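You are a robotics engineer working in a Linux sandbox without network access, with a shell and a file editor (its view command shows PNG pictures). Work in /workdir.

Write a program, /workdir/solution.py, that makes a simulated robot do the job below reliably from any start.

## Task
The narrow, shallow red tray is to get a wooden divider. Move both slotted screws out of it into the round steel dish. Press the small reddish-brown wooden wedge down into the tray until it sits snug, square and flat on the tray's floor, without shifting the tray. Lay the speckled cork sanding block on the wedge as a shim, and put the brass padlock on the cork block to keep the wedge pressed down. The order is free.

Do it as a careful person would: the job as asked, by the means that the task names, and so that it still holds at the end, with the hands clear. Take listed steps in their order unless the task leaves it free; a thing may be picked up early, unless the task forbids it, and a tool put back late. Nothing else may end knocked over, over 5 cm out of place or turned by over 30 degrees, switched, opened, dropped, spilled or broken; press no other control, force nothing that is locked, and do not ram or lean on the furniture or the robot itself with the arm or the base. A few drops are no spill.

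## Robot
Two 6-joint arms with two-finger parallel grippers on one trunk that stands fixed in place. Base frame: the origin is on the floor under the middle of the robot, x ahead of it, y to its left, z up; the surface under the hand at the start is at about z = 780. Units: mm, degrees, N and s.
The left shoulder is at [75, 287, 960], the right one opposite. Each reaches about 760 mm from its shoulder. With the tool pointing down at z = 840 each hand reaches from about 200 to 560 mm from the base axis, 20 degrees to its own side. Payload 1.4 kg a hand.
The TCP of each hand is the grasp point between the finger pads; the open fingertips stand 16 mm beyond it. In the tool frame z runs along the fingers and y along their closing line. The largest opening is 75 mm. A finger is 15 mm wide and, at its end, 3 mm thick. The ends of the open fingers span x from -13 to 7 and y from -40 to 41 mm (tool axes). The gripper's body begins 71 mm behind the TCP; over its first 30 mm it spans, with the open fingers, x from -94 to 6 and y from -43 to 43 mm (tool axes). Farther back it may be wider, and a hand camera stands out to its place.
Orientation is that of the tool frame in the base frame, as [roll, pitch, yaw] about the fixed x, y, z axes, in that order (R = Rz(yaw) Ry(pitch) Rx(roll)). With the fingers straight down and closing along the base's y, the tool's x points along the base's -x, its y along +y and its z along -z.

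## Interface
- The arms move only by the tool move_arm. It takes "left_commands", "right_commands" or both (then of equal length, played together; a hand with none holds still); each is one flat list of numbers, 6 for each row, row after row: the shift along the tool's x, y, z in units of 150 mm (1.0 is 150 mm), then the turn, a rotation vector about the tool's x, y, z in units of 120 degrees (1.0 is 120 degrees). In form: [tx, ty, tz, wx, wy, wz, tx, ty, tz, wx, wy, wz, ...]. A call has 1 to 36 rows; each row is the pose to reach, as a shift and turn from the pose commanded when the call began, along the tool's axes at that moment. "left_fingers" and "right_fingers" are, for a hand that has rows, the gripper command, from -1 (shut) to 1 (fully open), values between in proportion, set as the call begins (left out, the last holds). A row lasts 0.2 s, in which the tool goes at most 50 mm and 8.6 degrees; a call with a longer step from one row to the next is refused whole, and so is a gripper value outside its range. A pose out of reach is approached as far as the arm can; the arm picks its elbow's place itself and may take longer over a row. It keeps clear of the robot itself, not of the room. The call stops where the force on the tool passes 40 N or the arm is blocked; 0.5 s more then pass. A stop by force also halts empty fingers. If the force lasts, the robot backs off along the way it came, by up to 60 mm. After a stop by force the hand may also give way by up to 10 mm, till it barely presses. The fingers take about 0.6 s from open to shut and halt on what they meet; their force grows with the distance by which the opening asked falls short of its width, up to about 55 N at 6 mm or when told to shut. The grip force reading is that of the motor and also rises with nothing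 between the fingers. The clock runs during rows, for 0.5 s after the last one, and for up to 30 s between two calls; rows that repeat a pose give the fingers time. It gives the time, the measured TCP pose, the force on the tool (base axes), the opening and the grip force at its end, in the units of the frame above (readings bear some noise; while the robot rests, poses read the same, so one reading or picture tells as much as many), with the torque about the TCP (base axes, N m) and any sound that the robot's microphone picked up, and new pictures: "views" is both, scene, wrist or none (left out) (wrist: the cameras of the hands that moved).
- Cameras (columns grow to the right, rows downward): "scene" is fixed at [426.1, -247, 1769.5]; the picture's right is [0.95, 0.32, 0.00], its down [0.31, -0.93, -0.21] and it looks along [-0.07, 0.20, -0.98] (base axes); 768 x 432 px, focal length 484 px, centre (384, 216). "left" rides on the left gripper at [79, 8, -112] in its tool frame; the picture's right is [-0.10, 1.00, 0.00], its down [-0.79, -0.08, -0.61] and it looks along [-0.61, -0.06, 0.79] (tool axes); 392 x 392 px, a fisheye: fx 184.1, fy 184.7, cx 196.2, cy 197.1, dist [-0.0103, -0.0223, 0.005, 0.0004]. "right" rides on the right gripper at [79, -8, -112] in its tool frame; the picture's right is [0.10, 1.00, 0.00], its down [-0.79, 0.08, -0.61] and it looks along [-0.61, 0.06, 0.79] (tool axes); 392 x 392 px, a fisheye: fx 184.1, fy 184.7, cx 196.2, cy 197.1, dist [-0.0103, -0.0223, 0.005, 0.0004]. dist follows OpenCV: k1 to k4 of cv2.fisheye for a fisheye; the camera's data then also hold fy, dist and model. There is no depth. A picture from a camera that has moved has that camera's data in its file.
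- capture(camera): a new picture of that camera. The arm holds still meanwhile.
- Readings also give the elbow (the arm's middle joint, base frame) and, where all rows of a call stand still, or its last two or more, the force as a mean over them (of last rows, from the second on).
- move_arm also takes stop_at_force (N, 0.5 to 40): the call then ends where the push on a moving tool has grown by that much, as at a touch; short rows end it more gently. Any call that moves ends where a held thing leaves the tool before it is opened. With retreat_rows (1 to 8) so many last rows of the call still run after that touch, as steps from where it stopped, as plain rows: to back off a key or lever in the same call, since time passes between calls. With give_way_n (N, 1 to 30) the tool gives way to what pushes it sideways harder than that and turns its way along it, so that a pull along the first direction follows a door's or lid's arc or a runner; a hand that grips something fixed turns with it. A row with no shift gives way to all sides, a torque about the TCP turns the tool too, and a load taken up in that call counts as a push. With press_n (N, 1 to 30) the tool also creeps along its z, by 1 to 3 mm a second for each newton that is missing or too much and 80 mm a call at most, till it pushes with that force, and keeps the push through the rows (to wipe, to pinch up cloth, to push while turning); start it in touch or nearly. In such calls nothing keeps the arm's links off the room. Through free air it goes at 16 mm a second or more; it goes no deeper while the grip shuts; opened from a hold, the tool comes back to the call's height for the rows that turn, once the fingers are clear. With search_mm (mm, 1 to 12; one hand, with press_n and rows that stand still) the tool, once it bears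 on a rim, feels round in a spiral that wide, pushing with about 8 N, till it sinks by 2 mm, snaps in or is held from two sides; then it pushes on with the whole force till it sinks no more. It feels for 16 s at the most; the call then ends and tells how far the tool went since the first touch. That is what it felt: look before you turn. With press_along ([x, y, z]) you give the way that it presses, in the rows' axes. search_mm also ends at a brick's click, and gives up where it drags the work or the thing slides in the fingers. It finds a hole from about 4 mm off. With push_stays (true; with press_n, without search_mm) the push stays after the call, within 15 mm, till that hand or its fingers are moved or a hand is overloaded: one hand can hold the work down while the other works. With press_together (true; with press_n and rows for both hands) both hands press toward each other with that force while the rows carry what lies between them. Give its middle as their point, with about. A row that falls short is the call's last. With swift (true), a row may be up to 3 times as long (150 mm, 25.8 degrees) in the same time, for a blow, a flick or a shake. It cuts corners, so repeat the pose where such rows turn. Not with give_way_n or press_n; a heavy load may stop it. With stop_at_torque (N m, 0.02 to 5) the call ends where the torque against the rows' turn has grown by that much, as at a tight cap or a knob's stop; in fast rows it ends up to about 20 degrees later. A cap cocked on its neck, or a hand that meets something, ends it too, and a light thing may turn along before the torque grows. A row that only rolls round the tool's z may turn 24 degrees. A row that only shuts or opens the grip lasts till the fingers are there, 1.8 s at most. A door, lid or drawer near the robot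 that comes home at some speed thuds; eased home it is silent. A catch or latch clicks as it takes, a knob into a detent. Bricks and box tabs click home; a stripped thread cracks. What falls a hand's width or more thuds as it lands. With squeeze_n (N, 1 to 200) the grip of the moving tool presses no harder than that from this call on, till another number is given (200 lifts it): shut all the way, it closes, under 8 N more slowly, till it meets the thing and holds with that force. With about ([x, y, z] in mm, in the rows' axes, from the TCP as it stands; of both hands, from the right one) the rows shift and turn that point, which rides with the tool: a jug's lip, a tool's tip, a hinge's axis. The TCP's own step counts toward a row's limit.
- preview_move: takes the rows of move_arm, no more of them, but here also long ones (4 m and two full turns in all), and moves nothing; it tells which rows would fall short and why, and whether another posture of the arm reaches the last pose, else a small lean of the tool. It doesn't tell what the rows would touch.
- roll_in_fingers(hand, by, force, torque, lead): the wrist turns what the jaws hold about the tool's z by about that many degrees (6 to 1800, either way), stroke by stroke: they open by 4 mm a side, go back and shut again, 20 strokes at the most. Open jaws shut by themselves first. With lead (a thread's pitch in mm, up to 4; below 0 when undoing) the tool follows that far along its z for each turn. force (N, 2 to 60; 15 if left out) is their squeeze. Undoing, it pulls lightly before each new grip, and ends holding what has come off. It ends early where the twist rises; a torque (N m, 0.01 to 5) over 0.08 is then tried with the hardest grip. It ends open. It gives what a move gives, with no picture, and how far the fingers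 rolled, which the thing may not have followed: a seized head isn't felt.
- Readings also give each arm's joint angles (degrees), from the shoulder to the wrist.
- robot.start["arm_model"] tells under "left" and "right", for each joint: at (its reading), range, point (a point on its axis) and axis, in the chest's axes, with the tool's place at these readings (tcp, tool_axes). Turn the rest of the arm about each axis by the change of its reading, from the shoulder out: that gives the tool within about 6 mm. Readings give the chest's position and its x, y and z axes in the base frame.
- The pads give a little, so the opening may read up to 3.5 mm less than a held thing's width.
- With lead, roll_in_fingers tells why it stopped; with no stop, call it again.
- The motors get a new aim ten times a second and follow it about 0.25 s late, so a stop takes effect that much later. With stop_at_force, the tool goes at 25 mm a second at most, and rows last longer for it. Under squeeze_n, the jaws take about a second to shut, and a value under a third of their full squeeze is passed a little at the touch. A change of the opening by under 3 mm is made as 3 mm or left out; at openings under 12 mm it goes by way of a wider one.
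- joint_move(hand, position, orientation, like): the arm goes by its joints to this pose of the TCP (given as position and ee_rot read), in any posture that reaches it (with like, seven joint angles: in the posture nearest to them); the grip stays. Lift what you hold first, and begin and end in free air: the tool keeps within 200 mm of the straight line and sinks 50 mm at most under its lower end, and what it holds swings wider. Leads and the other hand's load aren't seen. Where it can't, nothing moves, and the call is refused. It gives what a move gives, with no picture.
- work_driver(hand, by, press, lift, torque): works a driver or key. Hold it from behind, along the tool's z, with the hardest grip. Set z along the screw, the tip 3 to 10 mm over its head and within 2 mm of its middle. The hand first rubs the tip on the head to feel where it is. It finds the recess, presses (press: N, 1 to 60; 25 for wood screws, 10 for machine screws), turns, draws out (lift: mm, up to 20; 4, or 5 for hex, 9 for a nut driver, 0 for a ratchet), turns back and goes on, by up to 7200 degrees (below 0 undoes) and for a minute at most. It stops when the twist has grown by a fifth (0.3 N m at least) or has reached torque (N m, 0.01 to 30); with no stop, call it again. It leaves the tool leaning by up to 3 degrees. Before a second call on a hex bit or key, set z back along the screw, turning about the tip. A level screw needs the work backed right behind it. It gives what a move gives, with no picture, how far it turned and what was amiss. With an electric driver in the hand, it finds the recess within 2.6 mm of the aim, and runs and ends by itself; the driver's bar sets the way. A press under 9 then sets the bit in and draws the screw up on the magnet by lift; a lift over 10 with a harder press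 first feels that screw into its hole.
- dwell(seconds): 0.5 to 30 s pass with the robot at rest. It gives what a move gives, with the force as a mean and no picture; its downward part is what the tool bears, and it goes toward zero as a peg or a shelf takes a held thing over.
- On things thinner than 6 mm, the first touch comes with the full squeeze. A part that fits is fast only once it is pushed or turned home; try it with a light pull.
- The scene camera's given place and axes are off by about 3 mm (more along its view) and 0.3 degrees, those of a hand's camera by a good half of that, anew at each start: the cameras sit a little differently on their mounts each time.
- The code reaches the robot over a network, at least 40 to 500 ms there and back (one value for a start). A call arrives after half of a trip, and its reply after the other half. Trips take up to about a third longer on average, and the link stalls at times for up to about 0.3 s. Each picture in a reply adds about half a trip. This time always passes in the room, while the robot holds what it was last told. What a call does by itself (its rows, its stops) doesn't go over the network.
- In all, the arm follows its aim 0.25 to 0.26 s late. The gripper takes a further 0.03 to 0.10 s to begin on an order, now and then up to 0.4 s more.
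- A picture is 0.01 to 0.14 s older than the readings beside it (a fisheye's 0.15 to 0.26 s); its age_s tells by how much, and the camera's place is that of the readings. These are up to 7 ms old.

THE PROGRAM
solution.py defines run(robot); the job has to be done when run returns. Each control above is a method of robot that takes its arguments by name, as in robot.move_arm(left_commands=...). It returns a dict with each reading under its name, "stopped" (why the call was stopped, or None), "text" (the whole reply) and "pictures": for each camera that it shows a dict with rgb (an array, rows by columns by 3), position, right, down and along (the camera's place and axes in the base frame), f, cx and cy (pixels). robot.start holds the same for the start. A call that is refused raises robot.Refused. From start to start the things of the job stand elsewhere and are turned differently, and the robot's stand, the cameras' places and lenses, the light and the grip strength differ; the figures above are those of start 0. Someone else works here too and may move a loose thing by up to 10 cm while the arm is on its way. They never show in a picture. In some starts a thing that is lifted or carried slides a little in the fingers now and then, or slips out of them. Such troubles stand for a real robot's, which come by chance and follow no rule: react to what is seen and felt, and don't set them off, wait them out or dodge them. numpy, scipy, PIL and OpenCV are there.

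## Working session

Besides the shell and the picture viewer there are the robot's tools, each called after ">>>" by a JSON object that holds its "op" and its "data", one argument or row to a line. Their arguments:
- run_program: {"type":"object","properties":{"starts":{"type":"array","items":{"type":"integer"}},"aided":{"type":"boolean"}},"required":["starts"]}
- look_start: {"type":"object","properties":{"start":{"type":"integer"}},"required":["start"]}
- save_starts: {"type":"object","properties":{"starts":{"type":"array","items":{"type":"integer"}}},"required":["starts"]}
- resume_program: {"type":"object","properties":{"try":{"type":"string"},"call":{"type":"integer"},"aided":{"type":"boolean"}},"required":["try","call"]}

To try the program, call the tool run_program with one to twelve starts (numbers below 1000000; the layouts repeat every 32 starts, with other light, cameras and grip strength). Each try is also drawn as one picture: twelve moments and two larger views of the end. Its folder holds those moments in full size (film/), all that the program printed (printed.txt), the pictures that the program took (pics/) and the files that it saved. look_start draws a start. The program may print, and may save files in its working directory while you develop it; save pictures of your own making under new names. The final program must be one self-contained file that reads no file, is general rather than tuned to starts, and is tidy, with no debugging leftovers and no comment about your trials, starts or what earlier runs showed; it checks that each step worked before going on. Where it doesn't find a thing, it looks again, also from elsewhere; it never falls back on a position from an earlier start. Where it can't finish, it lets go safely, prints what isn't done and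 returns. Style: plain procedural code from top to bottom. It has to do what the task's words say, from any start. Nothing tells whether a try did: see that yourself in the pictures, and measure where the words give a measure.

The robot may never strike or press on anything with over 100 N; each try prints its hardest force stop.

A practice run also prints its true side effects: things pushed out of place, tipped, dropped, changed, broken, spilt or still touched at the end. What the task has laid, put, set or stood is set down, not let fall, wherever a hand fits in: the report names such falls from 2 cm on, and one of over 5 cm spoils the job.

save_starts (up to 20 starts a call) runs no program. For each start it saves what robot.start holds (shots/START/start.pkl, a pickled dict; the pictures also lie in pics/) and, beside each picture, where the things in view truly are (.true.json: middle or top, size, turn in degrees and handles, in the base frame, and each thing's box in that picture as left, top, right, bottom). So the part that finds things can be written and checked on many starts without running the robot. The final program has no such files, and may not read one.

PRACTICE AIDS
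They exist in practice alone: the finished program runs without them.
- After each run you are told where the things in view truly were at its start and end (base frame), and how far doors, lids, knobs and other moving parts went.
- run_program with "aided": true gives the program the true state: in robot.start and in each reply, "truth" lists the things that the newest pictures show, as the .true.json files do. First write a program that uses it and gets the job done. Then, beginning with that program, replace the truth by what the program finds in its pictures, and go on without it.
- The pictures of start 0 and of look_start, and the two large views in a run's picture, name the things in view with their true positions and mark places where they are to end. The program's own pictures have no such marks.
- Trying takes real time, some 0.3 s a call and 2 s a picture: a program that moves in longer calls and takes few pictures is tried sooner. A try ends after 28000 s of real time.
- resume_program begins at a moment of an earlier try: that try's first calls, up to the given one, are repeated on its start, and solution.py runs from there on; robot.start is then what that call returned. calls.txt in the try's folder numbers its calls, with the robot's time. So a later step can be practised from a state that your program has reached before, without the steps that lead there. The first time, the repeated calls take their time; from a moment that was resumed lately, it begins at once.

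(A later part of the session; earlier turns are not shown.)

```bash
cd /workdir && cat src/i_hand.py src/j_job.py
```

```text
# ---------------------------------------------------------------- taking and putting

def is_close(miss, side, limits):
    """Whether a miss is within the limits: level and square to side, along side, in height, and in yaw."""
    side = unit(side[:2])
    return (abs(np.array([miss[:2] @ [-side[1], side[0]], miss[:2] @ side, miss[2], miss[5]])) < limits).all()


def rise(world, arm, height, **options):
    return glide(world, arm, lifted(true_tool(arm), height), **options)


def holds(world, arm, width, view=None):
    """Whether the jaws still have the thing between them. After a stop they are first given time to shut."""
    if view is not None and view["stopped"]:
        set_fingers(world, arm, 0, hold=6)
    return (2.0 if arm["held"] == "screw" else width - 7) < arm["gap"] < width + 7


def give_up_hold(world, plan):
    arm = plan["arm"]
    arm["held"] = None
    set_fingers(world, arm, plan["opening"])
    rise(world, arm, 50)


def take(world, plan):
    """Grips a thing and lifts it. If it isn't as expected, the hand ends open and above it."""
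    arm, name, grip, width = plan["arm"], plan["name"], plan["grip"], plan["width"]
    things, planned = world["things"], world["things"][name]
    above = SHAPES[name]["height"] - TIP_HEIGHT[name] + 9
    take_turn(world, arm)
    view = travel(world, arm, lifted(planned @ grip, 60), fingers=75)
    for height, limits in ((60, [12, 12, 12, 8]), (above, [3, 2.5, 3.5, 3]), (0, [3, 2.5, 2, 3])):
        for attempt in range(7):
            shaded = name == "screw" and height == 0
            found = (shaded or sight(world, view, name)) and not view["stopped"]
            if not found or apart(things[name], planned) > (25 if height == 60 else 7):
                rise(world, arm, 70 - height)
                return "moved" if found else "lost"
            goal = lifted(things[name] @ grip, height)
            miss = change_between(goal, true_tool(arm))
            trace(world, "miss", what=f"take {name} {height:.0f}", miss=miss, goal=goal, arm=arm)
            if is_close(miss, goal[:3, 1], np.multiply(limits, 1 + 0.15 * attempt)):
                break
            view = glide(world, arm, goal, fingers=plan["opening"])
        planned = things[name]

    set_fingers(world, arm, 0, squeeze_n=SQUEEZE[name])
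    offset = (goal[:3, 3] - true_tool(arm)[:3, 3]) @ goal[:3, :3] * [1, 0, 1]
    arm.update(held=name, in_hand=pose(offset) @ plan["in_hand"], slack=spread([1.5, 1.5, 1.5, 2, 2, 4]))
    plan["origin"] = things.pop(name)
    trace(world, "grip", arm=arm)
    if holds(world, arm, width) and holds(world, arm, width, rise(world, arm, 20)):
        return "held"
    give_up_hold(world, plan)
    return "dropped"


def bear_down(world, arm, depth):
    """Lets the tool sink by depth, or else push straight down on what it meets."""
    give, sinks = give_of(arm)
    start = arm["joints"] + arm["lag"]
    reply = send(world["robot"], arm, np.linspace(start, start + give * depth / sinks, 4)[1:], views="wrist")
    return {**look(world, arm, reply["pictures"].get(arm["hand"])), "stopped": reply["stopped"]}


def put(world, plan):
    """Carries what the hand holds to its place, or to the plan's spot, sets it down and lets go."""
    arm, name, width, spot = plan["arm"], plan["name"], plan["width"], plan["spot"]
    below = GOES_TO[name] if spot is None else None
    snug = below == "tray"

    def goal_at(height):
        return lifted(endings(world, name, arm["in_hand"], spot)[0][way], height)

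    # The cork would hide the wedge from right above it, so the first look at that is from the side.
    way, sighted = None, False
    for attempt in range(5):
        costs = ending_costs(world, arm, name, arm["in_hand"], width, spot)
        way = way if way is not None and costs[way] < costs.min() + 2 else costs.argmin()
        goal = goal_at(25)
        if sighted and apart(goal, true_tool(arm)) < 12:
            break
        if below and (attempt == 4 or not np.isfinite(costs[way])):
            return "no place"
        side = goal[:3, 1] * np.sign((true_tool(arm) - goal)[:3, 3] @ goal[:3, 1])
        view = travel(world, arm, pose(80 * side * (below == "wedge" and not sighted)) @ goal)
        if not holds(world, arm, width, view):
            return "dropped"
        sighted = below is None or (sighted and below == "wedge") or sight(world, view, below)
        if not sighted:
            sight(world, look_from_above(world), below)

    for height, limits in ((25, [8, 8, 8, 6]), (12, [3, 1.3, 3, 1.5] if snug else [3, 3, 3.5, 4])):
        for attempt in range(9):
            if not holds(world, arm, width, view):
                return "dropped"
            goal = goal_at(height)
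            miss = change_between(goal, true_tool(arm))
            trace(world, "miss", what=f"put {name} {height:.0f}", miss=miss, goal=goal, arm=arm)
            if is_close(miss, world["things"]["tray"][:3, 1], np.multiply(limits, 1 + 0.1 * attempt)):
                break
            view = glide(world, arm, goal)

    view = glide(world, arm, goal_at(1), touching=True)
    for _ in range(0 if name == "screw" else 3):
        miss = change_between(goal_at(0), true_tool(arm))
        trace(world, "miss", what=f"put {name} down", miss=miss, goal=goal_at(0), arm=arm)
        if miss[2] < 1 or view["stopped"]:
            break
        view = bear_down(world, arm, min(miss[2], 4) + 1)
    if not holds(world, arm, width, view):
        return "dropped"

    frame, rest = true_tool(arm) @ arm["in_hand"], goal_at(0) @ arm["in_hand"]
    set_fingers(world, arm, arm["gap"] + (7 if snug else 11))
    arm["held"] = None
    if name != "screw":
        enter(world, name, pose([*frame[:2, 3], rest[2, 3]], yaw_of(frame)), [2, 2, 1, 2, 2, 3])
    elif below:
        world["in dish"].append(frame)
    rise(world, arm, 22)
    view = rise(world, arm, 25, fingers=75)
    trace(world, "placed", name=name, view=view, arm=arm)
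    return "placed" if name == "screw" or sight(world, view, name) else "lost"


def press_wedge(world):
    """Pushes straight down on the wedge with shut fingertips. Tells whether the push was firm."""
    def over_wedge():
        return tips_over(wedge_middle(world) + UP * SHAPES["wedge"]["height"] / 2)

    costs = {hand: effort(world, arm, over_wedge(), 0, ("wedge",)) + (apart(true_tool(arm), over_wedge()[0]) > 150)
             for hand, arm in world["arms"].items()}
    hand = min(costs, key=lambda hand: costs[hand].min())
    arm, way = world["arms"][hand], costs[hand].argmin()
    take_turn(world, arm)
    if not sight(world, travel(world, arm, lifted(over_wedge()[way], 40), fingers=75), "wedge"):
        return False
    glide(world, arm, lifted(over_wedge()[way], 16), fingers=0)
    glide(world, arm, lifted(over_wedge()[way], 5))

    start, (give, _) = arm["joints"] + arm["lag"], give_of(arm)
    for force in (5, 11):
        reply = send(world["robot"], arm, np.linspace(arm["joints"] + arm["lag"], start + force * give, 5)[1:], hold=4)
        trace(world, "press", arm=arm, force=force)
        steady = not reply["stopped"] and apart(true_tool(arm), over_wedge()[way]) < 10
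        if not steady:
            break
    firm = steady and arm["force"][2] > 6
    if firm:
        send(world["robot"], arm, start + np.outer([14, 17, 20, 22, 22, 22, 19, 16, 13, 10, 7, 4, 2, 0], give))
    if not firm or abs(arm["joints"] + arm["lag"] - start).max() > 0.1:
        send(world["robot"], arm, np.linspace(arm["joints"] + arm["lag"], start, 9)[1:])
    trace(world, "press", arm=arm, force=1)
    rise(world, arm, 20)
    view = rise(world, arm, 20, fingers=75)
    trace(world, "press", arm=arm, force=0)
    return sight(world, view, "wedge") and firm


# ---------------------------------------------------------------- the job

STACK = ("wedge", "cork", "padlock")


def is_placed(world, name):
    """Whether the map has the thing flat in its place."""
    things = world["things"]
    if name not in things or RESTS_ON[name] not in things or "wedge" not in things:
        return False
    frame = things[name]
    place = min((place for place, _ in places_for(world, name)), key=lambda place: abs(wrap(yaw_of(place) - yaw_of(frame))))
    miss = change_between(place, frame)
    trace(world, "check", name=name, miss=miss)
    return apart(place, frame) < 10 and abs(miss[2]) < 3.5 and tilt_of(frame) < 5 and (name != "wedge" or abs(miss[5]) < 5)


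def transfer(world, name, aside=False):
    """One attempt to take a thing to its place. Gives points near which it has to be sought if it got lost."""
    plan = plan_transfer(world, name, aside)
    if plan is None and name != "screw":
        view_of(world, name, BENCH + 135)
        plan = plan_transfer(world, name, aside)
    if plan is None:
        raise RuntimeError(f"the {name} can't be gripped where it lies")
    arm, start = plan["arm"], world["things"][name]
    outcome = take(world, plan)
    if outcome == "held":
        outcome = put(world, plan)
        unsure = outcome == "no place"
        if unsure:
            plan["spot"] = plan["origin"]
            outcome = put(world, plan)
        if outcome == "dropped":
            give_up_hold(world, plan)
        if unsure:
            view_of(world, GOES_TO[name], BENCH + 135)
    elif outcome == "lost":
        world["mistakes"].append((name, start))
    trace(world, "outcome", name=name, outcome=outcome)
    if outcome == "placed" and name == "screw" and plan["spot"] is not None:
        return [plan["spot"][:3, 3]]
    if outcome in ("lost", "dropped"):
        end = true_tool(arm)
        return list(np.linspace(end[:3, 3], start[:3, 3], int(apart(start, end) / 120 + 1.5)))
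    return []


def clear_tray(world):
    for _ in range(10):
        screws = find_screws(world) if len(world["in dish"]) < 2 else []
        if not screws:
            return
        world["things"]["screw"], world["other screws"] = screws[0], screws[1:]
        world["trail"] = transfer(world, "screw") + world["trail"]
        world["things"].pop("screw", None)
        world["other screws"] = []
    if len(world["in dish"]) < 2:
        raise RuntimeError("a screw can't be got into the dish")


def build_stack(world):
    """Does the lowest step of the stack that isn't done, again and again, and checks it all at the end."""
    checked, presses = False, 0
    for _ in range(24):
        name = next((name for name in STACK if not is_placed(world, name)), None)
        if name != "wedge" and not world["pressed"] and presses < 3 and not is_covered(world, "wedge"):
            world["pressed"], presses = press_wedge(world), presses + 1
        elif name is None and checked:
            return
        elif name is None:
            sight(world, view_of(world, "cork", BENCH + 140), "padlock")
            checked = True
        elif name not in world["things"]:
            find(world, name)
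        else:
            top = (is_covered(world, name) + [name])[0]
            world["pressed"] &= top != "wedge"
            checked = False
            trail = transfer(world, top, aside=top != name)
            if trail:
                find(world, top, trail)


def run(robot):
    world = new_world(robot)
    try:
        survey(world)
        for name in ("tray", "dish"):
            if name not in world["things"]:
                find(world, name)
        clear_tray(world)
        build_stack(world)
    except RuntimeError as trouble:
        print("Stopped:", trouble)
    park(world)
    print("screws", len(world["in dish"]), "pressed", world["pressed"], [is_placed(world, name) for name in STACK])
```

```bash
cd /workdir && cat src/e_map.py src/f_plan.py
```

```text
# ---------------------------------------------------------------- the map

# The map holds the things' poses, the scene camera's pose and each arm's error, with one covariance for them all.
# An arm's error is made of offsets of its joints, a shift in the tool frame, a shift and a turn of its base,
# and a remainder that wanders as the arm changes its posture.
THINGS = ("tray", "dish", "cork", "wedge", "padlock")
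ARM_DOUBT = np.array([0.1, 0.5, 0.5, 2.5, 1.2, 0.85, 1, 1, 4.6, 9.5, 2, 2, 0.5, 0.5, 0.5, 1, 1, 1, 0.3, 0.3, 0.3])
WANDER = np.repeat([1.0, 0.37], 3)
SLOTS = dict(zip(("scene", "left", "right") + THINGS, np.split(np.arange(78), [6, 27, 48, 54, 60, 66, 72])))
SLIDING = spread([0.7, 0.1, 0.7, 0.15, 0.8, 0.15])  # how a held thing may move in the tool frame between two looks
ROUGH = np.array([12, 12, 0, 0, 0, 10.0])
TRAY_FLOOR = DISH_FLOOR = BENCH + 4
RESTS_ON = {"screw": "tray", "wedge": "tray", "cork": "wedge", "padlock": "cork"}
GOES_TO = {**RESTS_ON, "screw": "dish"}
RESTS_AT = {"screw": TRAY_FLOOR, "wedge": TRAY_FLOOR, "cork": TRAY_FLOOR + 18, "padlock": TRAY_FLOOR + 48}


def new_world(robot):
    start = robot.start
    world = {"robot": robot, "arms": {}, "things": {}, "scene": lens_of(start["pictures"]["scene"])["pose"],
             "other screws": [], "in dish": [], "trail": [], "mistakes": [], "pressed": False,
             "doubt": spread([3, 3, 5, 0.3, 0.3, 0.3], ARM_DOUBT, ARM_DOUBT, np.zeros(30))}
    for hand in ("left", "right"):
        arm = world["arms"][hand] = new_arm(start, hand)
        arm.update(mount=camera_mount(start["pictures"][hand], arm["read"]), error=np.zeros(21), seen_at=arm["joints"])
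    return world


def error_slopes(arm, joints):
    """How each part of an arm's error moves its tool."""
    tool, zero, one = tool_at(arm, joints), np.zeros((3, 3)), np.eye(3)
    lever = np.radians(np.cross(one, tool[:3, 3] - arm["base"])).T
    return np.hstack([slopes_at(arm, joints), np.block([[tool[:3, :3], one, lever], [zero, zero, one]]), np.eye(6)])


def true_tool(arm):
    return nudged(arm["read"], error_slopes(arm, arm["joints"]) @ arm["error"])


def reading_for(arm, frame):
    """What the arm has to read for its tool to be truly at this pose."""
    reading = frame
    for _ in range(3):
        error = error_slopes(arm, joints_for(arm, reading)[0][0]) @ arm["error"]
        reading = pose(frame[:3, 3] - error[:3], axes=turn(-error[3:]) @ frame[:3, :3])
    return reading


def enter(world, name, frame, deviations=ROUGH):
    """Puts a thing on the map, forgetting where it was."""
    world["things"][name] = frame
    if name in SLOTS:
        slot = SLOTS[name]
        world["doubt"][slot] = world["doubt"][:, slot] = 0
        world["doubt"][slot, slot] = np.square(deviations)


def is_within(frame, other, name, margin=0.0):
    """Whether the pose is over the outline of the named thing, which lies at other."""
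    spot = carry(np.linalg.inv(other), frame[:3, 3])
    return cv2.pointPolygonTest(SHAPES[name]["outline"].astype(np.float32), spot[:2].tolist(), True) > -margin


def expected_shift(world, view, camera, pivot, name):
    """The covariance, in pixels, of where a thing shows in the view."""
    points = np.tile(world["things"][name][:3, 3], (2, 1))
    slope = pixel_slopes(view, points, np.eye(2))
    rows = -np.c_[slope, np.radians(np.cross(points - pivot, slope))] @ camera
    rows[:, SLOTS[name][:3]] += slope
    return rows @ world["doubt"] @ rows.T + 2.0 ** 2 * np.eye(2)


def is_in_view(view, name, things):
    """Whether enough of a thing would show, near and steeply enough, to tell where it is."""
    way = view["pose"][:3, 3] - things[name][:3, 3]
    distance = np.linalg.norm(way)
    if view["dist"] is not None and (distance > 400 or way[2] < 0.2 * distance):
        return False
    pixels = seen_edges(view, name, things[name], things)[1]
    return len(pixels) >= 8 and sample(view["free"], pixels).sum() >= 7


def observe(world, view, camera, pivot, held=None):
    """Corrects the map by a view. Camera tells how the map's unknowns move that view about pivot, and held names a
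    thing that moves with it. Gives the corrected view, with the poses of the things that it confirms."""
    things = {name: world["things"][name] for name in THINGS if name in world["things"]}
    shifts, moved = {}, set()
    for name, frame in things.items():
        if not is_in_view(view, name, things):
            continue
        doubt = 16 * np.eye(2) if name == held else expected_shift(world, view, camera, pivot, name)
        score, shift = best_shift(view, name, frame, things, min(30, 3.5 * np.sqrt(np.linalg.eigvalsh(doubt)[1])))
        if score > 0.42:
            shifts[name] = shift

    def fit_all(loose):
        """Fits the things in view, supposing that the loose ones may have been moved."""
        doubt = world["doubt"].copy()
        for name in loose:
            doubt[SLOTS[name], SLOTS[name]] += (np.full(6, 4) if name == held else 4 * FLAT) ** 2
        rows = np.vstack([camera] + [np.eye(78)[SLOTS[name]] for name in shifts])
        prior = rows @ doubt @ rows.T + spread(*[[0.2, 0.2, 0.15, 0.07, 0.07, 0.15]] * (len(shifts) + 1))
        return doubt, rows, prior, fit(view, things, list(shifts), prior, pivot, held, shifts, COARSE)

    tried = set()
    while shifts:
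        names = list(shifts)
        doubt, rows, prior, result = fit_all(moved)
        trace(world, "fit", view=view, result=result, prior=prior, shifts=dict(shifts))
        met = {name: share for name, (share, _) in result["met"].items()}
        surprise = result["change"] * np.linalg.solve(prior, result["change"])
        worst = min(names, key=met.get)
        poor = [name for name in names if met[name] < 0.85 and name not in tried | moved]
        if poor:
            worst = min(poor, key=met.get)
            tried.add(worst)
            if fit_all(moved | {worst})[3]["met"][worst][0] > max(met[worst] + 0.13, 0.5):
                moved.add(worst)
        elif met[worst] <= 0.5:
            del shifts[worst]
            moved.discard(worst)
        elif surprise.sum() > 50 and not moved >= set(names):
            moved.add(max(set(names) - moved, key=lambda name: surprise.reshape(-1, 6)[names.index(name) + 1].sum()))
        else:
            break
    else:
        return {**view, "seen": {}}

    world["doubt"] = doubt
    gain = world["doubt"] @ rows.T @ np.linalg.inv(prior)
    world["doubt"] -= gain @ (prior - result["doubt"]) @ gain.T
    world["doubt"] = (world["doubt"] + world["doubt"].T) / 2
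    change = gain @ result["change"]
    world["scene"] = nudged(world["scene"], change[SLOTS["scene"]])
    for hand, arm in world["arms"].items():
        arm["error"] = arm["error"] + change[SLOTS[hand]]
    for name in set(THINGS) & set(world["things"]):
        world["things"][name] = nudged(world["things"][name], change[SLOTS[name]])
        world["doubt"][SLOTS[name], SLOTS[name]] += (0.2 * FLAT) ** 2 * (name in names)
    return {**result["view"], "seen": {name: result["things"][name] for name in names}}


def look_from_above(world, picture=None):
    picture = picture or world["robot"].capture(camera="scene")["pictures"]["scene"]
    view = make_view(picture, world["scene"])
    return {**observe(world, view, np.eye(78)[SLOTS["scene"]], world["scene"][:3, 3]), "picture": picture, "arm": None}


def look(world, arm, picture=None):
    """Corrects the map, and the pose of what the hand holds, by a picture of that hand's camera."""
    hand = arm["hand"]
    picture = picture or world["robot"].capture(camera=hand)["pictures"][hand]
    travelled = np.linalg.norm((arm["joints"] - arm["seen_at"]) * [1, 1, 0.7, 0.5, 0.7, 0.5])
    world["doubt"][SLOTS[hand][-6:], SLOTS[hand][-6:]] += WANDER ** 2 * (travelled / 50 + 0.1)
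    arm["seen_at"] = arm["joints"]
    camera = np.zeros((6, 78))
    camera[:, SLOTS[hand]] = error_slopes(arm, arm["joints"])
    tool = true_tool(arm)
    held, axes = arm["held"], np.kron(np.eye(2), tool[:3, :3])
    if held in THINGS:
        enter(world, held, tool @ arm["in_hand"])
        world["doubt"][np.ix_(SLOTS[held], SLOTS[held])] = axes @ (arm["slack"] + SLIDING) @ axes.T
    view = observe(world, hand_view(picture, tool, arm["mount"], arm["gap"]), camera, tool[:3, 3], held)
    if held in view["seen"]:
        arm["in_hand"] = arm["mount"] @ np.linalg.inv(view["pose"]) @ view["seen"][held]
        arm["slack"] = axes.T @ world["doubt"][np.ix_(SLOTS[held], SLOTS[held])] @ axes
    world["things"].pop(held, None)
    trace(world, "look", arm=arm, view=view)
    return {**view, "picture": picture, "arm": arm}


def look_again(world, view):
    """Reads a view's picture anew, for things that have been put on the map since."""
    if view["arm"] is None:
        view.update(look_from_above(world, view["picture"]))
    else:
        view.update(look(world, view["arm"], view["picture"]))


# ---------------------------------------------------------------- choosing arms and grips

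# Ways to grip: the point between the pads and the hand's heading in the thing's frame, the width there, and a cost.
GRIPS = {"wedge": [((1, 2.5), 75, 45.5, 0), ((2, 1.5), 3, 37, 4)],
         "cork": [((0, 0), 0, 62, 0)],
         "padlock": [((0, 2), 90, 40, 0)]}
TIP_HEIGHT = {"screw": 6, "wedge": 9, "cork": 10, "padlock": 4.5}
SQUEEZE = {"screw": 12, "wedge": 30, "cork": 25, "padlock": 35}
LEANS = (-20, -10, 0, 10, 18, 24, 30, 35, 39, 43)
HEADINGS = range(-180, 180, 15)


def box_points(xs, ys, zs):
    return np.stack(np.meshgrid(xs, ys, zs), -1).reshape(-1, 3).astype(float)


HAND_BODY = np.vstack([box_points([70, 88, 106], [-28, -14, 0, 14, 28], [-138, -121, -104]),
                       box_points([-94, -44, 6], [-43, 0, 43], [-101, -71])])


def finger_points(gap):
    """Points on both fingers. They touch a little beyond where they are seen to end."""
    corners = np.vstack([finger_corners(gap, side) for side in (1, -1)]) + 2.4 * UP
    return np.concatenate([corners, (corners + np.roll(corners, 1, 1))[:, ::2] / 2], 1).reshape(-1, 3)


def tips_at(point, heading, lean, depth=0.0):
    """The tool pose that has the fingertips as low as the point, and the pads' lowest depth mm around it."""
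    axes = tool_pose(np.zeros(3), heading, lean)[:3, :3]
    pinch, lowest = axes @ [0, 0, 18 - 0.55 * depth], (finger_points(0) @ axes[2]).min()
    return pose(point - np.array([pinch[0], pinch[1], lowest]), axes=axes)


TIP_POSES = np.array([tips_at(np.zeros(3), heading, lean, 5) for heading in HEADINGS for lean in LEANS[2:]])


def underside(name, frame):
    corners = np.vstack(SHAPES[name].get("rings", SHAPES[name]["corners"]))
    return carry(frame, corners)[:, 2].min()


def grips_on(name, frame):
    """Ways to grip a thing: tool poses, the thing's poses in the tool frame once gripped, widths, openings and costs.
    A hand canted sideways reaches farther, and rolls the thing into line with its pads."""
    lying, frame = frame, frame if name == "screw" else pose(frame[:3, 3], yaw_of(frame))
    floor, depth = underside(name, frame), SHAPES[name]["height"] - TIP_HEIGHT[name]
    tips, cants = floor + TIP_HEIGHT[name], (0,)
    if name != "screw":
        cants = (0, -10, 10, -15, 15) if name == "cork" else (0, -9, 9)
        ways = [(carry(frame, [*point, 0]), yaw_of(frame) + heading + back, width, cost)
                for point, heading, width, cost in GRIPS[name] for back in (0, 180)]
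    elif abs(frame[2, 2]) > 0.7:
        ways = [(frame[:3, 3], heading, 10, 0) for heading in HEADINGS]
    else:
        axis, tips = np.degrees(np.arctan2(frame[1, 2], frame[0, 2])), floor + 1.5
        ways = [(carry(frame, [0, 0, 4]), axis + slant + back, 10, abs(slant) / 12)
                for slant in (-40, -20, 0, 20, 40) for back in (0, 180)]
        ways += [(carry(frame, [0, aside, 0]), axis + back, 14, 5 + abs(aside) / 2) for aside in (-3, 0, 3) for back in (-90, 90)]
    grips = []
    for (point, heading, width, cost), lean, cant in itertools.product(ways, LEANS, cants):
        upright = tips_at([*point[:2], tips], heading, lean, depth)
        pinch = pose([*point[:2], tips + depth / 2], heading)
        tool = lying @ np.linalg.inv(frame) @ pinch @ pose(axes=turn([cant, 0, 0])) @ np.linalg.inv(pinch) @ upright
        cost += abs(cant) * (0.6 if name == "cork" else 1.5)
        for opening, tight in ((min(75, width + 18), 0), (width + 9, 2.5)):
            grips.append((tool, np.linalg.inv(upright) @ frame, width, opening, cost + tight))
    return [np.array(column) for column in zip(*grips)]


def strain(arm, frames):
    """What it costs an arm to hold its tool at these poses. Stretched out it moves coarsely."""
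    frames, error = np.array(frames), arm["error"]
    frames[:, :3, 3] += 15 * UP - error[9:12] - error[15:18] - frames[:, :3, :3] @ error[6:9]
    joints, spare = joints_for(arm, frames)
    lean = np.degrees(np.arccos(np.clip(-frames[:, 2, 2], -1, 1)))
    cost = (lean / 25) ** 2 + (np.maximum(55 - joints[:, 2], 0) / 14) ** 2 + (joints[:, 5] / 95) ** 4
    return np.where(spare > 0.5, cost + 6 * ramp(spare, 10, 0) ** 2, np.inf)


def obstacles(world, ignore=()):
    listed = list(world["things"].items()) + [("screw", frame) for frame in world["other screws"]]
    return [(name, frame) for name, frame in listed if not any(frame is world["things"].get(n) for n in ignore)]


def room_around(world, frames, points, ignore):
    """For each tool pose, the least distance from these points of the hand to a thing."""
    spots = points @ frames[:, :3, :3].transpose(0, 2, 1) + frames[:, None, :3, 3]
    least = np.full(spots.shape[:2], np.inf)
    for name, frame in obstacles(world, ignore):
        local = carry(np.linalg.inv(frame), spots)
        near = (abs(local) < abs(SHAPES[name]["corners"]).max(0) + 50).all(-1)
        for normals, offsets in SHAPES[name]["solids"]:
            least[near] = np.minimum(least[near], (local[near] @ normals.T - offsets).max(1))
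    return least.min(1), spots[..., 2].min(1) - BENCH


def effort(world, arm, frames, gap, ignore):
    """The strain of these tool poses, and more where the hand comes close to something."""
    frames = np.asarray(frames)
    cost = strain(arm, frames)
    able = np.isfinite(cost)
    if able.any():
        fingers = room_around(world, frames[able], finger_points(gap), ignore)[0]
        body = np.minimum(*room_around(world, frames[able], HAND_BODY, ()))
        cost[able] += np.where((fingers > 0) & (body > 5), 3 * ramp(fingers, 7, 0) ** 2 + 4 * ramp(body, 25, 5) ** 2, np.inf)
    return cost


def wedge_middle(world):
    return carry(world["things"]["wedge"], [0.5, 0.8, 0])


def places_for(world, name):
    """The poses in which a thing may end, with their costs. The wedge spans the tray as a divider."""
    things, height = world["things"], SHAPES[name]["height"]
    tray = things["tray"]
    if name == "wedge":
        return [(pose([*tray[:2, 3], TRAY_FLOOR + height / 2], yaw_of(tray) + yaw), 0) for yaw in (-90, 90)]
    middle = pose([*wedge_middle(world)[:2], RESTS_AT[name] + height / 2], yaw_of(tray))
    balance = pose([0, -4 if name == "padlock" else 0, 0])
    return [(middle @ pose(yaw=yaw) @ balance, 0.6 * (yaw % 90 != 0)) for yaw in HEADINGS]


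def tips_over(point):
    """Tool poses of all headings and leans with the fingertips at this point."""
    return TIP_POSES + pose(point) - np.eye(4)


def endings(world, name, in_hand, spot):
    """The tool poses that leave a held thing in its place, or on the given spot of the bench, with their costs."""
    if name == "screw" and spot is not None:
        return tips_over(spot[:3, 3] + UP), np.zeros(len(TIP_POSES))
    if name == "screw":
        points = level(world["things"]["dish"][:2, 3] + np.vstack([[0, 0], circle(27, 8)]), DISH_FLOOR + 16)
        costs = [0.5 * (index > 0) + 3 * any(np.linalg.norm(point[:2] - other[:2, 3]) < 15 for other in world["in dish"])
                 for index, point in enumerate(points)]
        return np.vstack([tips_over(point) for point in points]), np.repeat(costs, len(TIP_POSES))
    frames, costs = zip(*(places_for(world, name) if spot is None else [(spot, 0)]))
    return np.array(frames) @ np.linalg.inv(in_hand), np.array(costs, float)


def ending_costs(world, arm, name, in_hand, width, spot):
    frames, costs = endings(world, name, in_hand, spot)
    return costs + effort(world, arm, frames, width + 4, (name, GOES_TO[name]) if spot is None else (name,))


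def best_plan(world, name, frame, spot=None):
    """The cheapest way to take a thing from this pose to its place, or to the spot."""
    tools, in_hands, widths, openings, costs = grips_on(name, frame)
    best = {"cost": np.inf}
    for arm in world["arms"].values():
        taking = costs.astype(float)
        for opening in set(openings):
            taking[openings == opening] += effort(world, arm, tools[openings == opening], opening, (name,))
        for index in np.argsort(taking)[:1 if name == "screw" else None]:
            if taking[index] >= best["cost"]:
                break
            cost = taking[index] + ending_costs(world, arm, name, in_hands[index], widths[index], spot).min()
            if cost < best["cost"]:
                best = {"cost": cost, "name": name, "arm": arm, "grip": np.linalg.inv(frame) @ tools[index],
                        "in_hand": in_hands[index], "width": widths[index], "opening": openings[index], "spot": spot}
    return best


def free_spots(world, name):
    """Spots of bare bench with room for the thing and the fingers, the most central first."""
    grid = bench_grid(10)
    bare = sample(world["overview"]["like"]["bench"], project(world["overview"], grid)) > 0.5
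    bare = cv2.medianBlur(bare.astype(np.uint8), 3)
    for other, frame in obstacles(world, (name,)):
        corners = (carry(frame, SHAPES[other]["corners"])[:, :2] - grid[0, 0, :2]) / 10
        cv2.fillConvexPoly(bare, cv2.convexHull(corners.round().astype(np.int32)), 0)
    room = 10 * cv2.distanceTransform(np.pad(bare, 1), cv2.DIST_L2, 5)[1:-1, 1:-1]
    spots = grid[room > np.linalg.norm(SHAPES[name]["outline"], axis=1).max() + 20]
    chosen = []
    for spot in sorted(spots, key=lambda spot: np.hypot(spot[0] - 350, 0.7 * spot[1])):
        if len(chosen) < 4 and all(np.linalg.norm(spot - other) > 70 for other in chosen):
            chosen.append(spot)
    return chosen


def plan_transfer(world, name, aside):
    """Chooses arm and grip for a thing. If it is to go aside, or no single grip will do, it is put on a free spot."""
    frame = world["things"][name]
    best = {"cost": np.inf} if aside else best_plan(world, name, frame)
    for point in free_spots(world, name) if best["cost"] > 11 else []:
        for yaw in range(0, 1 if name == "screw" else YAW_RANGE[name], 30):
            spot = pose(point + UP * SHAPES[name]["height"] / 2, yaw)
            plan = best_plan(world, name, frame, spot)
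            if plan["cost"] + 4 < best["cost"]:
                plan["cost"] += 4 + best_plan(world, name, spot)["cost"]
                best = plan if plan["cost"] < best["cost"] else best
    trace(world, "plan", name=name, plan=best)
    return best if np.isfinite(best["cost"]) else None
```

```bash
cd /workdir && cat src/g_move.py src/h_find.py dev/x_trace.py; cat dev/lg dev/sm dev/t_tray.py dev/t_pics.py dev/build.sh
```

```text
# ---------------------------------------------------------------- moving and looking

def run_path(world, arm, frames, **options):
    """Takes the tool through these poses and looks. The view tells under "stopped" what cut the move short."""
    reply = follow(world["robot"], arm, [reading_for(arm, frame) for frame in frames], views="wrist", **options)
    return {**look(world, arm, reply["pictures"].get(arm["hand"])), "stopped": reply["stopped"]}


def line(start, end, step):
    change = change_between(start, end)
    count = int(max(np.linalg.norm(change[:3]) / step, np.linalg.norm(change[3:]) / 4)) + 2
    return [nudged(start, change * share) for share in np.linspace(0, 1, count + 1)[1:]]


def glide(world, arm, goal, **options):
    return run_path(world, arm, line(true_tool(arm), goal, 7), **options)


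def lift_needed(world, arm, frame, clear):
    """By how much this tool pose is too low for the hand and its load to pass clear over everything."""
    points = np.vstack([HAND_BODY, finger_points(arm["gap"])])
    if arm["held"]:
        corners = SHAPES[arm["held"]]["corners"]
        corners = np.vstack([corners, SHAPES[arm["held"]].get("shackle", corners)])
        between = (corners[:, None] * 3 + corners[None]).reshape(-1, 3) / 4
        points = np.vstack([points, carry(arm["in_hand"], between)])
    points = carry(frame, points)
    need = BENCH + 35 - points[:, 2].min()
    for name, other in obstacles(world):
        local = carry(np.linalg.inv(other), points)
        top = carry(other, SHAPES[name]["corners"])[:, 2].max()
        for normals, offsets in SHAPES[name]["solids"]:
            over = (local @ normals[:-2].T - offsets[:-2]).max(1) < 30
            need = max(need, np.max(top + clear - points[over, 2], initial=need))
    return max(need, 0.0)


def travel(world, arm, goal, **options):
    """Goes straight across to the goal. An empty hand passes high over the things, a load is carried low."""
    start = true_tool(arm)
    first, last = joints_for(arm, [start, goal])[0]
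    count = int(max(apart(start, goal) / 20, abs(last - first).max() / 5)) + 2
    frames = [pose(start[:3, 3] + share * (goal[:3, 3] - start[:3, 3]),
                   axes=tool_at(arm, first + share * (last - first))[:3, :3]) for share in np.linspace(0, 1, count)]
    lifts = np.array([lift_needed(world, arm, frame, 15 if arm["held"] else 35) for frame in frames])
    lifts = (lifts - 8 * np.maximum(abs(np.arange(count) - np.arange(count)[:, None]) - 1, 0)).max(1)
    frames = [lifted(frame, lift) for frame, lift in zip(frames, lifts)]
    return run_path(world, arm, line(start, frames[0], 12) + frames[1:] + line(frames[-1], goal, 12), **options)


def set_fingers(world, arm, gap, **options):
    return send(world["robot"], arm, [], fingers=gap, **options)


def park(world, hands=("left", "right")):
    """Takes these arms out of the way and out of the scene camera's view."""
    for hand in hands:
        arm = world["arms"][hand]
        aside = tool_pose([260, 440 if hand == "left" else -440, 990], 0, 10)
        if apart(true_tool(arm), aside) > 40:
            if true_tool(arm)[2, 3] < BENCH + 110:
                glide(world, arm, lifted(true_tool(arm), BENCH + 120 - true_tool(arm)[2, 3]))
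            travel(world, arm, aside)


def take_turn(world, arm):
    park(world, [hand for hand in world["arms"] if hand != arm["hand"]])


def viewpoint(world, point, height, arms=None):
    """An arm, and a tool pose this high from which its camera has a steep view of the point."""
    best = (np.inf, None, None)
    for arm in arms or world["arms"].values():
        way = point[:2] - arm["base"][:2]
        heading = np.degrees(np.arctan2(way[1], way[0]))
        for back in range(0, 200, 25):
            frames = [tool_pose([*(point[:2] - back * unit(way)), height], heading, lean) for lean in (0, 10, 20, 30)]
            costs = strain(arm, frames) + (back / 50) ** 2 + 2 * (apart(true_tool(arm), frames[0]) > 200)
            if costs.min() < best[0]:
                best = (costs.min(), arm, frames[costs.argmin()])
    return best[1:]


def inspect(world, point, height=BENCH + 90):
    """Looks at a point from close by, with the open hand that gets there best."""
    arm, frame = viewpoint(world, point, height)
    if arm is None:
        return look_from_above(world)
    take_turn(world, arm)
    return travel(world, arm, frame, fingers=75)


# ---------------------------------------------------------------- finding things

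LEANING = np.array([5, 5, 5, 8, 8, 5.0])


def floors_for(world, name):
    """The heights on which a thing may rest, each with the thing that it then rests on."""
    things = world["things"]
    below = RESTS_ON.get(name)
    if below not in things:
        return [(BENCH, None)]
    return [(BENCH, None), (TRAY_FLOOR if below == "tray" else things[below][2, 3] + SHAPES[below]["height"] / 2, below)]


def is_over(name, frame, other, place):
    """Whether some part of a thing's outline is over another thing."""
    corners = carry(frame, level(SHAPES[name]["outline"], 0))
    points = np.vstack([corners, (corners + np.roll(corners, 1, 0)) / 2, frame[:3, 3]])
    return any(is_within(pose(point), place, other, 2) for point in points)


def leaning_poses(view, name, frame, others):
    """Poses near this one in which a thing that has fallen may lean on another, each with its likeness."""
    found = []
    for tilt in ((0, 0, 0), (9, 0, 0), (-9, 0, 0), (0, 9, 0), (0, -9, 0)):
        start = pose(on_plane(view, project(view, frame[:3, 3]), frame[2, 3] + 4), axes=frame[:3, :3] @ turn(tilt))
        found.append(refine(view, name, start, others, LEANING, (7, 5, 5) + FINE))
    return [(score, frame) for score, frame in found if 4 < tilt_of(frame) < 30 and underside(name, frame) > BENCH - 4]


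def spot_thing(world, view, name, near=None, radius=0.0):
    """Searches a view for a thing, and puts it on the map if it is there."""
    things = world["things"]
    others = {other: things[other] for other in THINGS if other in things and other != name}
    under = list(others) if name in RESTS_ON else []
    best = (0.55, None, None)
    for floor, below in floors_for(world, name):
        area = (near, radius) if below is None else (others[below][:3, 3], 70)
        trials = [(score, frame) for score, frame in search(view, name, others, *area, floor)
                  if view["arm"] or not any(name == other and apart(frame, place) < 20 for other, place in world["mistakes"])]
        for rank, (score, frame) in enumerate(sorted(trials, key=lambda trial: -trial[0])):
            on = {other for other in under if is_within(frame, others[other], other, 8)}
            if score > best[0] and (below in on if below else not on):
                best = (score, frame, ROUGH if not below else [12, 12, 1.5, 2, 2, 10])
            if view["arm"] and rank < 3 and any(is_over(name, frame, other, others[other]) for other in under):
                for score, leaning in leaning_poses(view, name, frame, others):
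                    best = (score - 0.06, leaning, LEANING) if score - 0.06 > best[0] else best
    trace(world, "spot", name=name, score=best[0], frame=best[1], view=view)
    if best[1] is not None:
        enter(world, name, *best[1:])
        look_again(world, view)
    return best[1] is not None


def is_covered(world, name):
    """The things that the map has on top of this one."""
    things = world["things"]
    return [other for other in ("padlock", "cork", "wedge") if other in things and name in things
            and underside(other, things[other]) > things[name][2, 3] - 4 and other != name
            and things[other][2, 3] > things[name][2, 3] and is_over(other, things[other], name, things[name])]


def survey(world):
    """Looks over the whole bench with the arms out of the way, for whatever isn't where the map has it."""
    park(world)
    view = world["overview"] = look_from_above(world)
    for name in THINGS:
        if name not in view["seen"] and not is_covered(world, name):
            spot_thing(world, view, name)
    return view


def sight(world, view, name):
    """Whether the view shows the thing, where the map has it or moved from there, maybe with what it lies on."""
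    things = world["things"]
    if name == "screw":
        return sight_screw(world, view)
    if name not in view["seen"]:
        below = RESTS_ON.get(name)
        if below in things and name in is_covered(world, below):
            sight(world, view, below)
        spot_thing(world, view, name, things[name][:3, 3], 150)
    return name in view["seen"]


def find(world, name, trail=()):
    """Finds a thing that isn't where the map has it: along its trail, then in the overview, then all over the bench."""
    world["things"].pop(name, None)
    sweep = [np.array([x, y, BENCH]) for x in (380, 560) for y in (0, -180, 180, -360, 360)]
    for point in [*trail, None, *sweep]:
        if point is None:
            survey(world)
        else:
            spot_thing(world, inspect(world, point, BENCH + 135), name, point, 200)
        if name in world["things"]:
            return
    raise RuntimeError(f"the {name} can't be found")


def view_of(world, name, height):
    """A close view that shows the thing."""
    for _ in range(3):
        if name not in world["things"]:
            find(world, name)
        point = world["things"][name][:3, 3]
        view = inspect(world, point, height)
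        if sight(world, view, name) and apart(world["things"][name], pose(point)) < 30:
            return view
        if name not in view["seen"]:
            world["mistakes"].append((name, world["things"].pop(name)))
    raise RuntimeError(f"the {name} can't be seen from close by")


def screws_in(world, view, near, least):
    """The screws that a view shows in the tray or on the bench around a point, the best match first."""
    things, found = {name: frame for name, frame in world["things"].items() if name in THINGS}, []

    def can_be(spot, below):
        if below:
            return is_within(pose(spot), things[below], below, -4)
        return not hidden(spot + level(circle(2, 4), 0), view["pose"][:3, 3], None, things).any()

    for floor, below in floors_for(world, "screw"):
        spots = [spot for spot in blobs(view, "screw", floor + 5, near, 130, 80) if can_be(spot, below)]
        trials = [search_screw(view, spot, floor, 7) for spot in spots[:8]]
        found += [(score, frame) for score, frame in trials if can_be(frame[:3, 3], below)]
    chosen = []
    for score, frame in sorted(found, key=lambda trial: -trial[0]):
        if score > least and all(apart(frame, other) > 12 for other in chosen):
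            chosen.append(frame)
    trace(world, "screws", found=found, view=view)
    return chosen


def sight_screw(world, view):
    score, frame = match_screw(view, world["things"]["screw"], 8)
    trace(world, "screw", score=score, frame=frame)
    if score > 0.7:
        world["things"]["screw"] = frame
    return score > 0.4


def find_screws(world):
    """The screws on the bench where one may have been left, or else those in the tray."""
    for height, least in ((BENCH + 90, 0.82), (BENCH + 65, 0.72)):
        for point in world["trail"]:
            screws = screws_in(world, inspect(world, point, height), point, least)
            if screws:
                return screws
        screws = screws_in(world, view_of(world, "tray", height), world["things"]["tray"][:3, 3], least)
        if screws:
            return screws
    return []


import pickle, traceback
np.set_printoptions(precision=1, suppress=True, linewidth=200)
_N = {'red screw tray': 'tray', 'steel dish': 'dish', 'wood offcut': 'wedge', 'sanding block': 'cork', 'padlock': 'padlock'}
_L = {"n": 0, "truth": None, "log": None, "t": 0, "looks": [], "pic": 0}
def _p(*a):
    print(f"{_L['n']:3d} {_L['t']:5.1f}", *a, file=_L["log"], flush=True)
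def _true():
    o = {}
    for t in _L["truth"] or []:
        if t['name'] in _N:
            n = _N[t['name']]; T = pose(t['centre'], t['yaw'])
            o[n] = (T @ pose([0, -13.5, 0.5]) if n == 'padlock' else T, t['tilt'])
    return o
def _f(T): return f"{T[:3,3]} yaw {yaw_of(T):.1f} tilt {tilt_of(T):.1f}"
def trace(world, kind, **d):
    if kind == "fit":
        r = d["result"]; chi = r["change"] @ np.linalg.solve(d["prior"] + 1e-6 * np.eye(len(d["prior"])), r["change"])
        _p("    fit", f"chi {chi:.0f}", r["change"][:6], " ".join(f"{n[:3]}{m[0]:.2f}/{m[1]}" for n, m in r["met"].items()))
    elif kind == "look":
        a = d["arm"]; v = d["view"]; tt = _true()
        errs = " ".join(f"{n[:3]}{np.r_[(v['seen'][n]-tt[n][0])[:3,3], wrap(yaw_of(v['seen'][n])-yaw_of(tt[n][0]), YAW_RANGE[n])]}" for n in v["seen"] if n in tt)
        _p("   look", _L["pic"], a["hand"][0], true_tool(a)[:3, 3], "gap", a["gap"], "F", a["force"], errs)
        _L["looks"].append(dict(n=_L["n"], pic=_L["pic"], hand=a["hand"], pose=v["pose"], seen=dict(v["seen"]), things=dict(world["things"]), tool=true_tool(a), gap=a["gap"], mount=a["mount"], held=a["held"], in_hand=a.get("in_hand"), lens={k: v[k] for k in ("dist", "focal", "centre")}, jpg=cv2.imencode(".png", v["rgb"].astype(np.uint8))[1], truth=_L["truth"]))
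    elif kind == "miss": _p("  miss", d["what"], d["miss"], f"elbow {d['arm']['joints'][2]:.0f}")
    elif kind == "plan":
        P = d["plan"]; T = world["things"][d["name"]]
        if "arm" in P: G = T @ P["grip"]; _p("PLAN", d["name"], f"{P['cost']:.1f}", _f(T), P["arm"]["hand"], f"lean {180-tilt_of(G):.0f} cant {np.degrees(np.arcsin(G[2,1])):.0f}", P["width"], None if P["spot"] is None else _f(P["spot"]))
        else: _p("PLAN none", d["name"], _f(T))
    elif kind == "spot": _p(" spot", d["name"], f"{d['score']:.2f}", d["frame"] is not None and _f(d["frame"]))
    elif kind == "screws": _p(" screws", [f"{s:.2f} {_f(T)}" for s, T in d["found"] if s > .45], [t['centre'] for t in _L["truth"] or [] if t['name'] == 'slotted screw'])
    elif kind == "screw": _p("   screw", f"{d['score']:.2f}", d["frame"][:3, 3])
    elif kind == "grip": _p(" GRIP gap", d["arm"]["gap"])
    elif kind == "press": _p(" PRESS", d["force"], true_tool(d["arm"])[:3, 3], f"lean {180-tilt_of(true_tool(d['arm'])):.0f}", d["arm"]["force"], *[_f(T[0]) for n, T in _true().items() if n == "tray" and not d["force"]])
    elif kind == "placed": _p(" PLACED", d["name"], d["name"] in world["things"] and _f(world["things"][d["name"]]), list(d["view"]["seen"]))
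    else: _p(kind.upper(), {k: (np.round(v, 2) if isinstance(v, (float, np.ndarray)) else v) for k, v in d.items() if k not in ("view", "arm")})
class _Robot:
    def __init__(s, r): s.r = r; s.start = r.start; s.Refused = r.Refused
    def __getattr__(s, name):
        def call(**k):
            rep = getattr(s.r, name)(**k); _L["n"] += 1; _L["t"] = rep.get("t", _L["t"])
            if rep.get("pictures"): _L["pic"] += 1; _L["truth"] = rep.get("truth")
            rep.pop("truth", None)
            if rep.get("stopped"): _p("STOPPED", rep["stopped"])
            for key in rep:
                if "sound" in key and rep[key]: _p("SOUND", key, rep[key])
            return rep
        return call
_run = run
def run(robot):
    _L["log"] = open("log.txt", "w")
    try: _run(_Robot(robot))
    except Exception: traceback.print_exc(file=_L["log"]); print(traceback.format_exc()[-600:])
    _p("END"); _L["log"].close(); pickle.dump(_L["looks"], open("looks.pkl", "wb")); print("calls", _L["n"], "t", _L["t"])
#!/bin/bash
# lg run_start [pattern] [from] [to]
f=$(ls -d /workdir/runs/$1 | head -1)/log.txt
awk -v a=${3:-0} -v b=${4:-9999} '($1+0>=a && $1+0<=b) || $1 !~ /^[0-9]+$/' $f | grep -E "${2:-PLAN|OUTCOME|STOP|SOUND|PRESS|GRIP|CHECK|spot|Error|File}" | sed -E 's/^ *([0-9]+) +[0-9.]+ /\1 /; s/  +/ /g; s/\[ /[/g; s/ \]/]/g; s/ tilt 0.0//g; s/array//g'"; s/'//g" | cut -c1-${W:-170}
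#!/bin/bash
# one-line summary of each start of a run
for d in /workdir/runs/$1_start*; do echo -n "${d##*_start}: "; awk '/OUTCOME/{gsub(/[{}:,\x27]/,""); o=$5" "$7; if($7=="placed") printf "%s ", substr($5,1,3); else printf "[%s %s@%s] ", substr($5,1,3),$7,$1} /PLAN/{if($NF!="None") printf "(via) "} /STOPPED/{printf "STOP@%s ",$1} /SOUND/{printf "SOUND@%s ",$1} /Error/{printf "ERROR "} END{print ""}' $d/log.txt; done
from lib import *
import os
# when did the true tray move?
for d in sorted(glob.glob(f'/workdir/runs/{sys.argv[1]}_start*'),key=lambda d:int(d.split('start')[1])):
    last=None; out=[]; first=None
    for e in pickle.load(open(d+'/looks.pkl','rb')):
        t=[t for t in e['truth'] or [] if t['name'] in('red screw tray',)]
        if not t: continue
        p=np.r_[t[0]['centre'][:2],t[0]['yaw']]
        if first is None: first=p
        if last is not None and abs(S.wrap(p-last[1])).max()>=1: out.append(f"{last[0]}-{e['n']}{(e['held'] or '')[:1]}:"+','.join(f'{v:.0f}' for v in S.wrap(p-last[1])))
        last=(e['n'],p)
    print(d.split('start')[1],'total',S.wrap(last[1]-first),*out)
from lib import *
# usage: t_pics.py run crop-thing|- scale pic pic ...
run,what,k=sys.argv[1],sys.argv[2],float(sys.argv[3]); L={e['pic']:e for e in looks(run)}; ims=[]
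for n in map(int,sys.argv[4:]):
    e=L[n]; p=picture_of(e); v=S.lens_of(p); v['rgb']=p['rgb']
    if what=='-':
        im=draw(v,e['seen'],k); im=draw(v,{a:b for a,b in e['things'].items() if a not in e['seen']},k,(255,0,255),im); im=im[int(20*k):int(290*k),int(20*k):int(372*k)].copy()
    else:
        P=e['things'][what][:3,3] if what in e['things'] else e['tool'][:3,3]
        c=np.clip(S.project(v,P).astype(int),80,310); im=cv2.resize(p['rgb'][c[1]-70:c[1]+70,c[0]-80:c[0]+80,::-1],None,fx=k,fy=k,interpolation=cv2.INTER_CUBIC)
    cv2.putText(im,str(n),(2,14),0,.5,(0,255,255),1); ims.append(im)
sheet(ims,min(len(ims),max(1,1450//ims[0].shape[1])))
#!/bin/bash
# usage: build.sh tailfile  -> solution.py = src parts + tail
cd /workdir; cat src/[a-y]_*.py $@ > solution.py; python -m py_compile solution.py && wc -l solution.py
```

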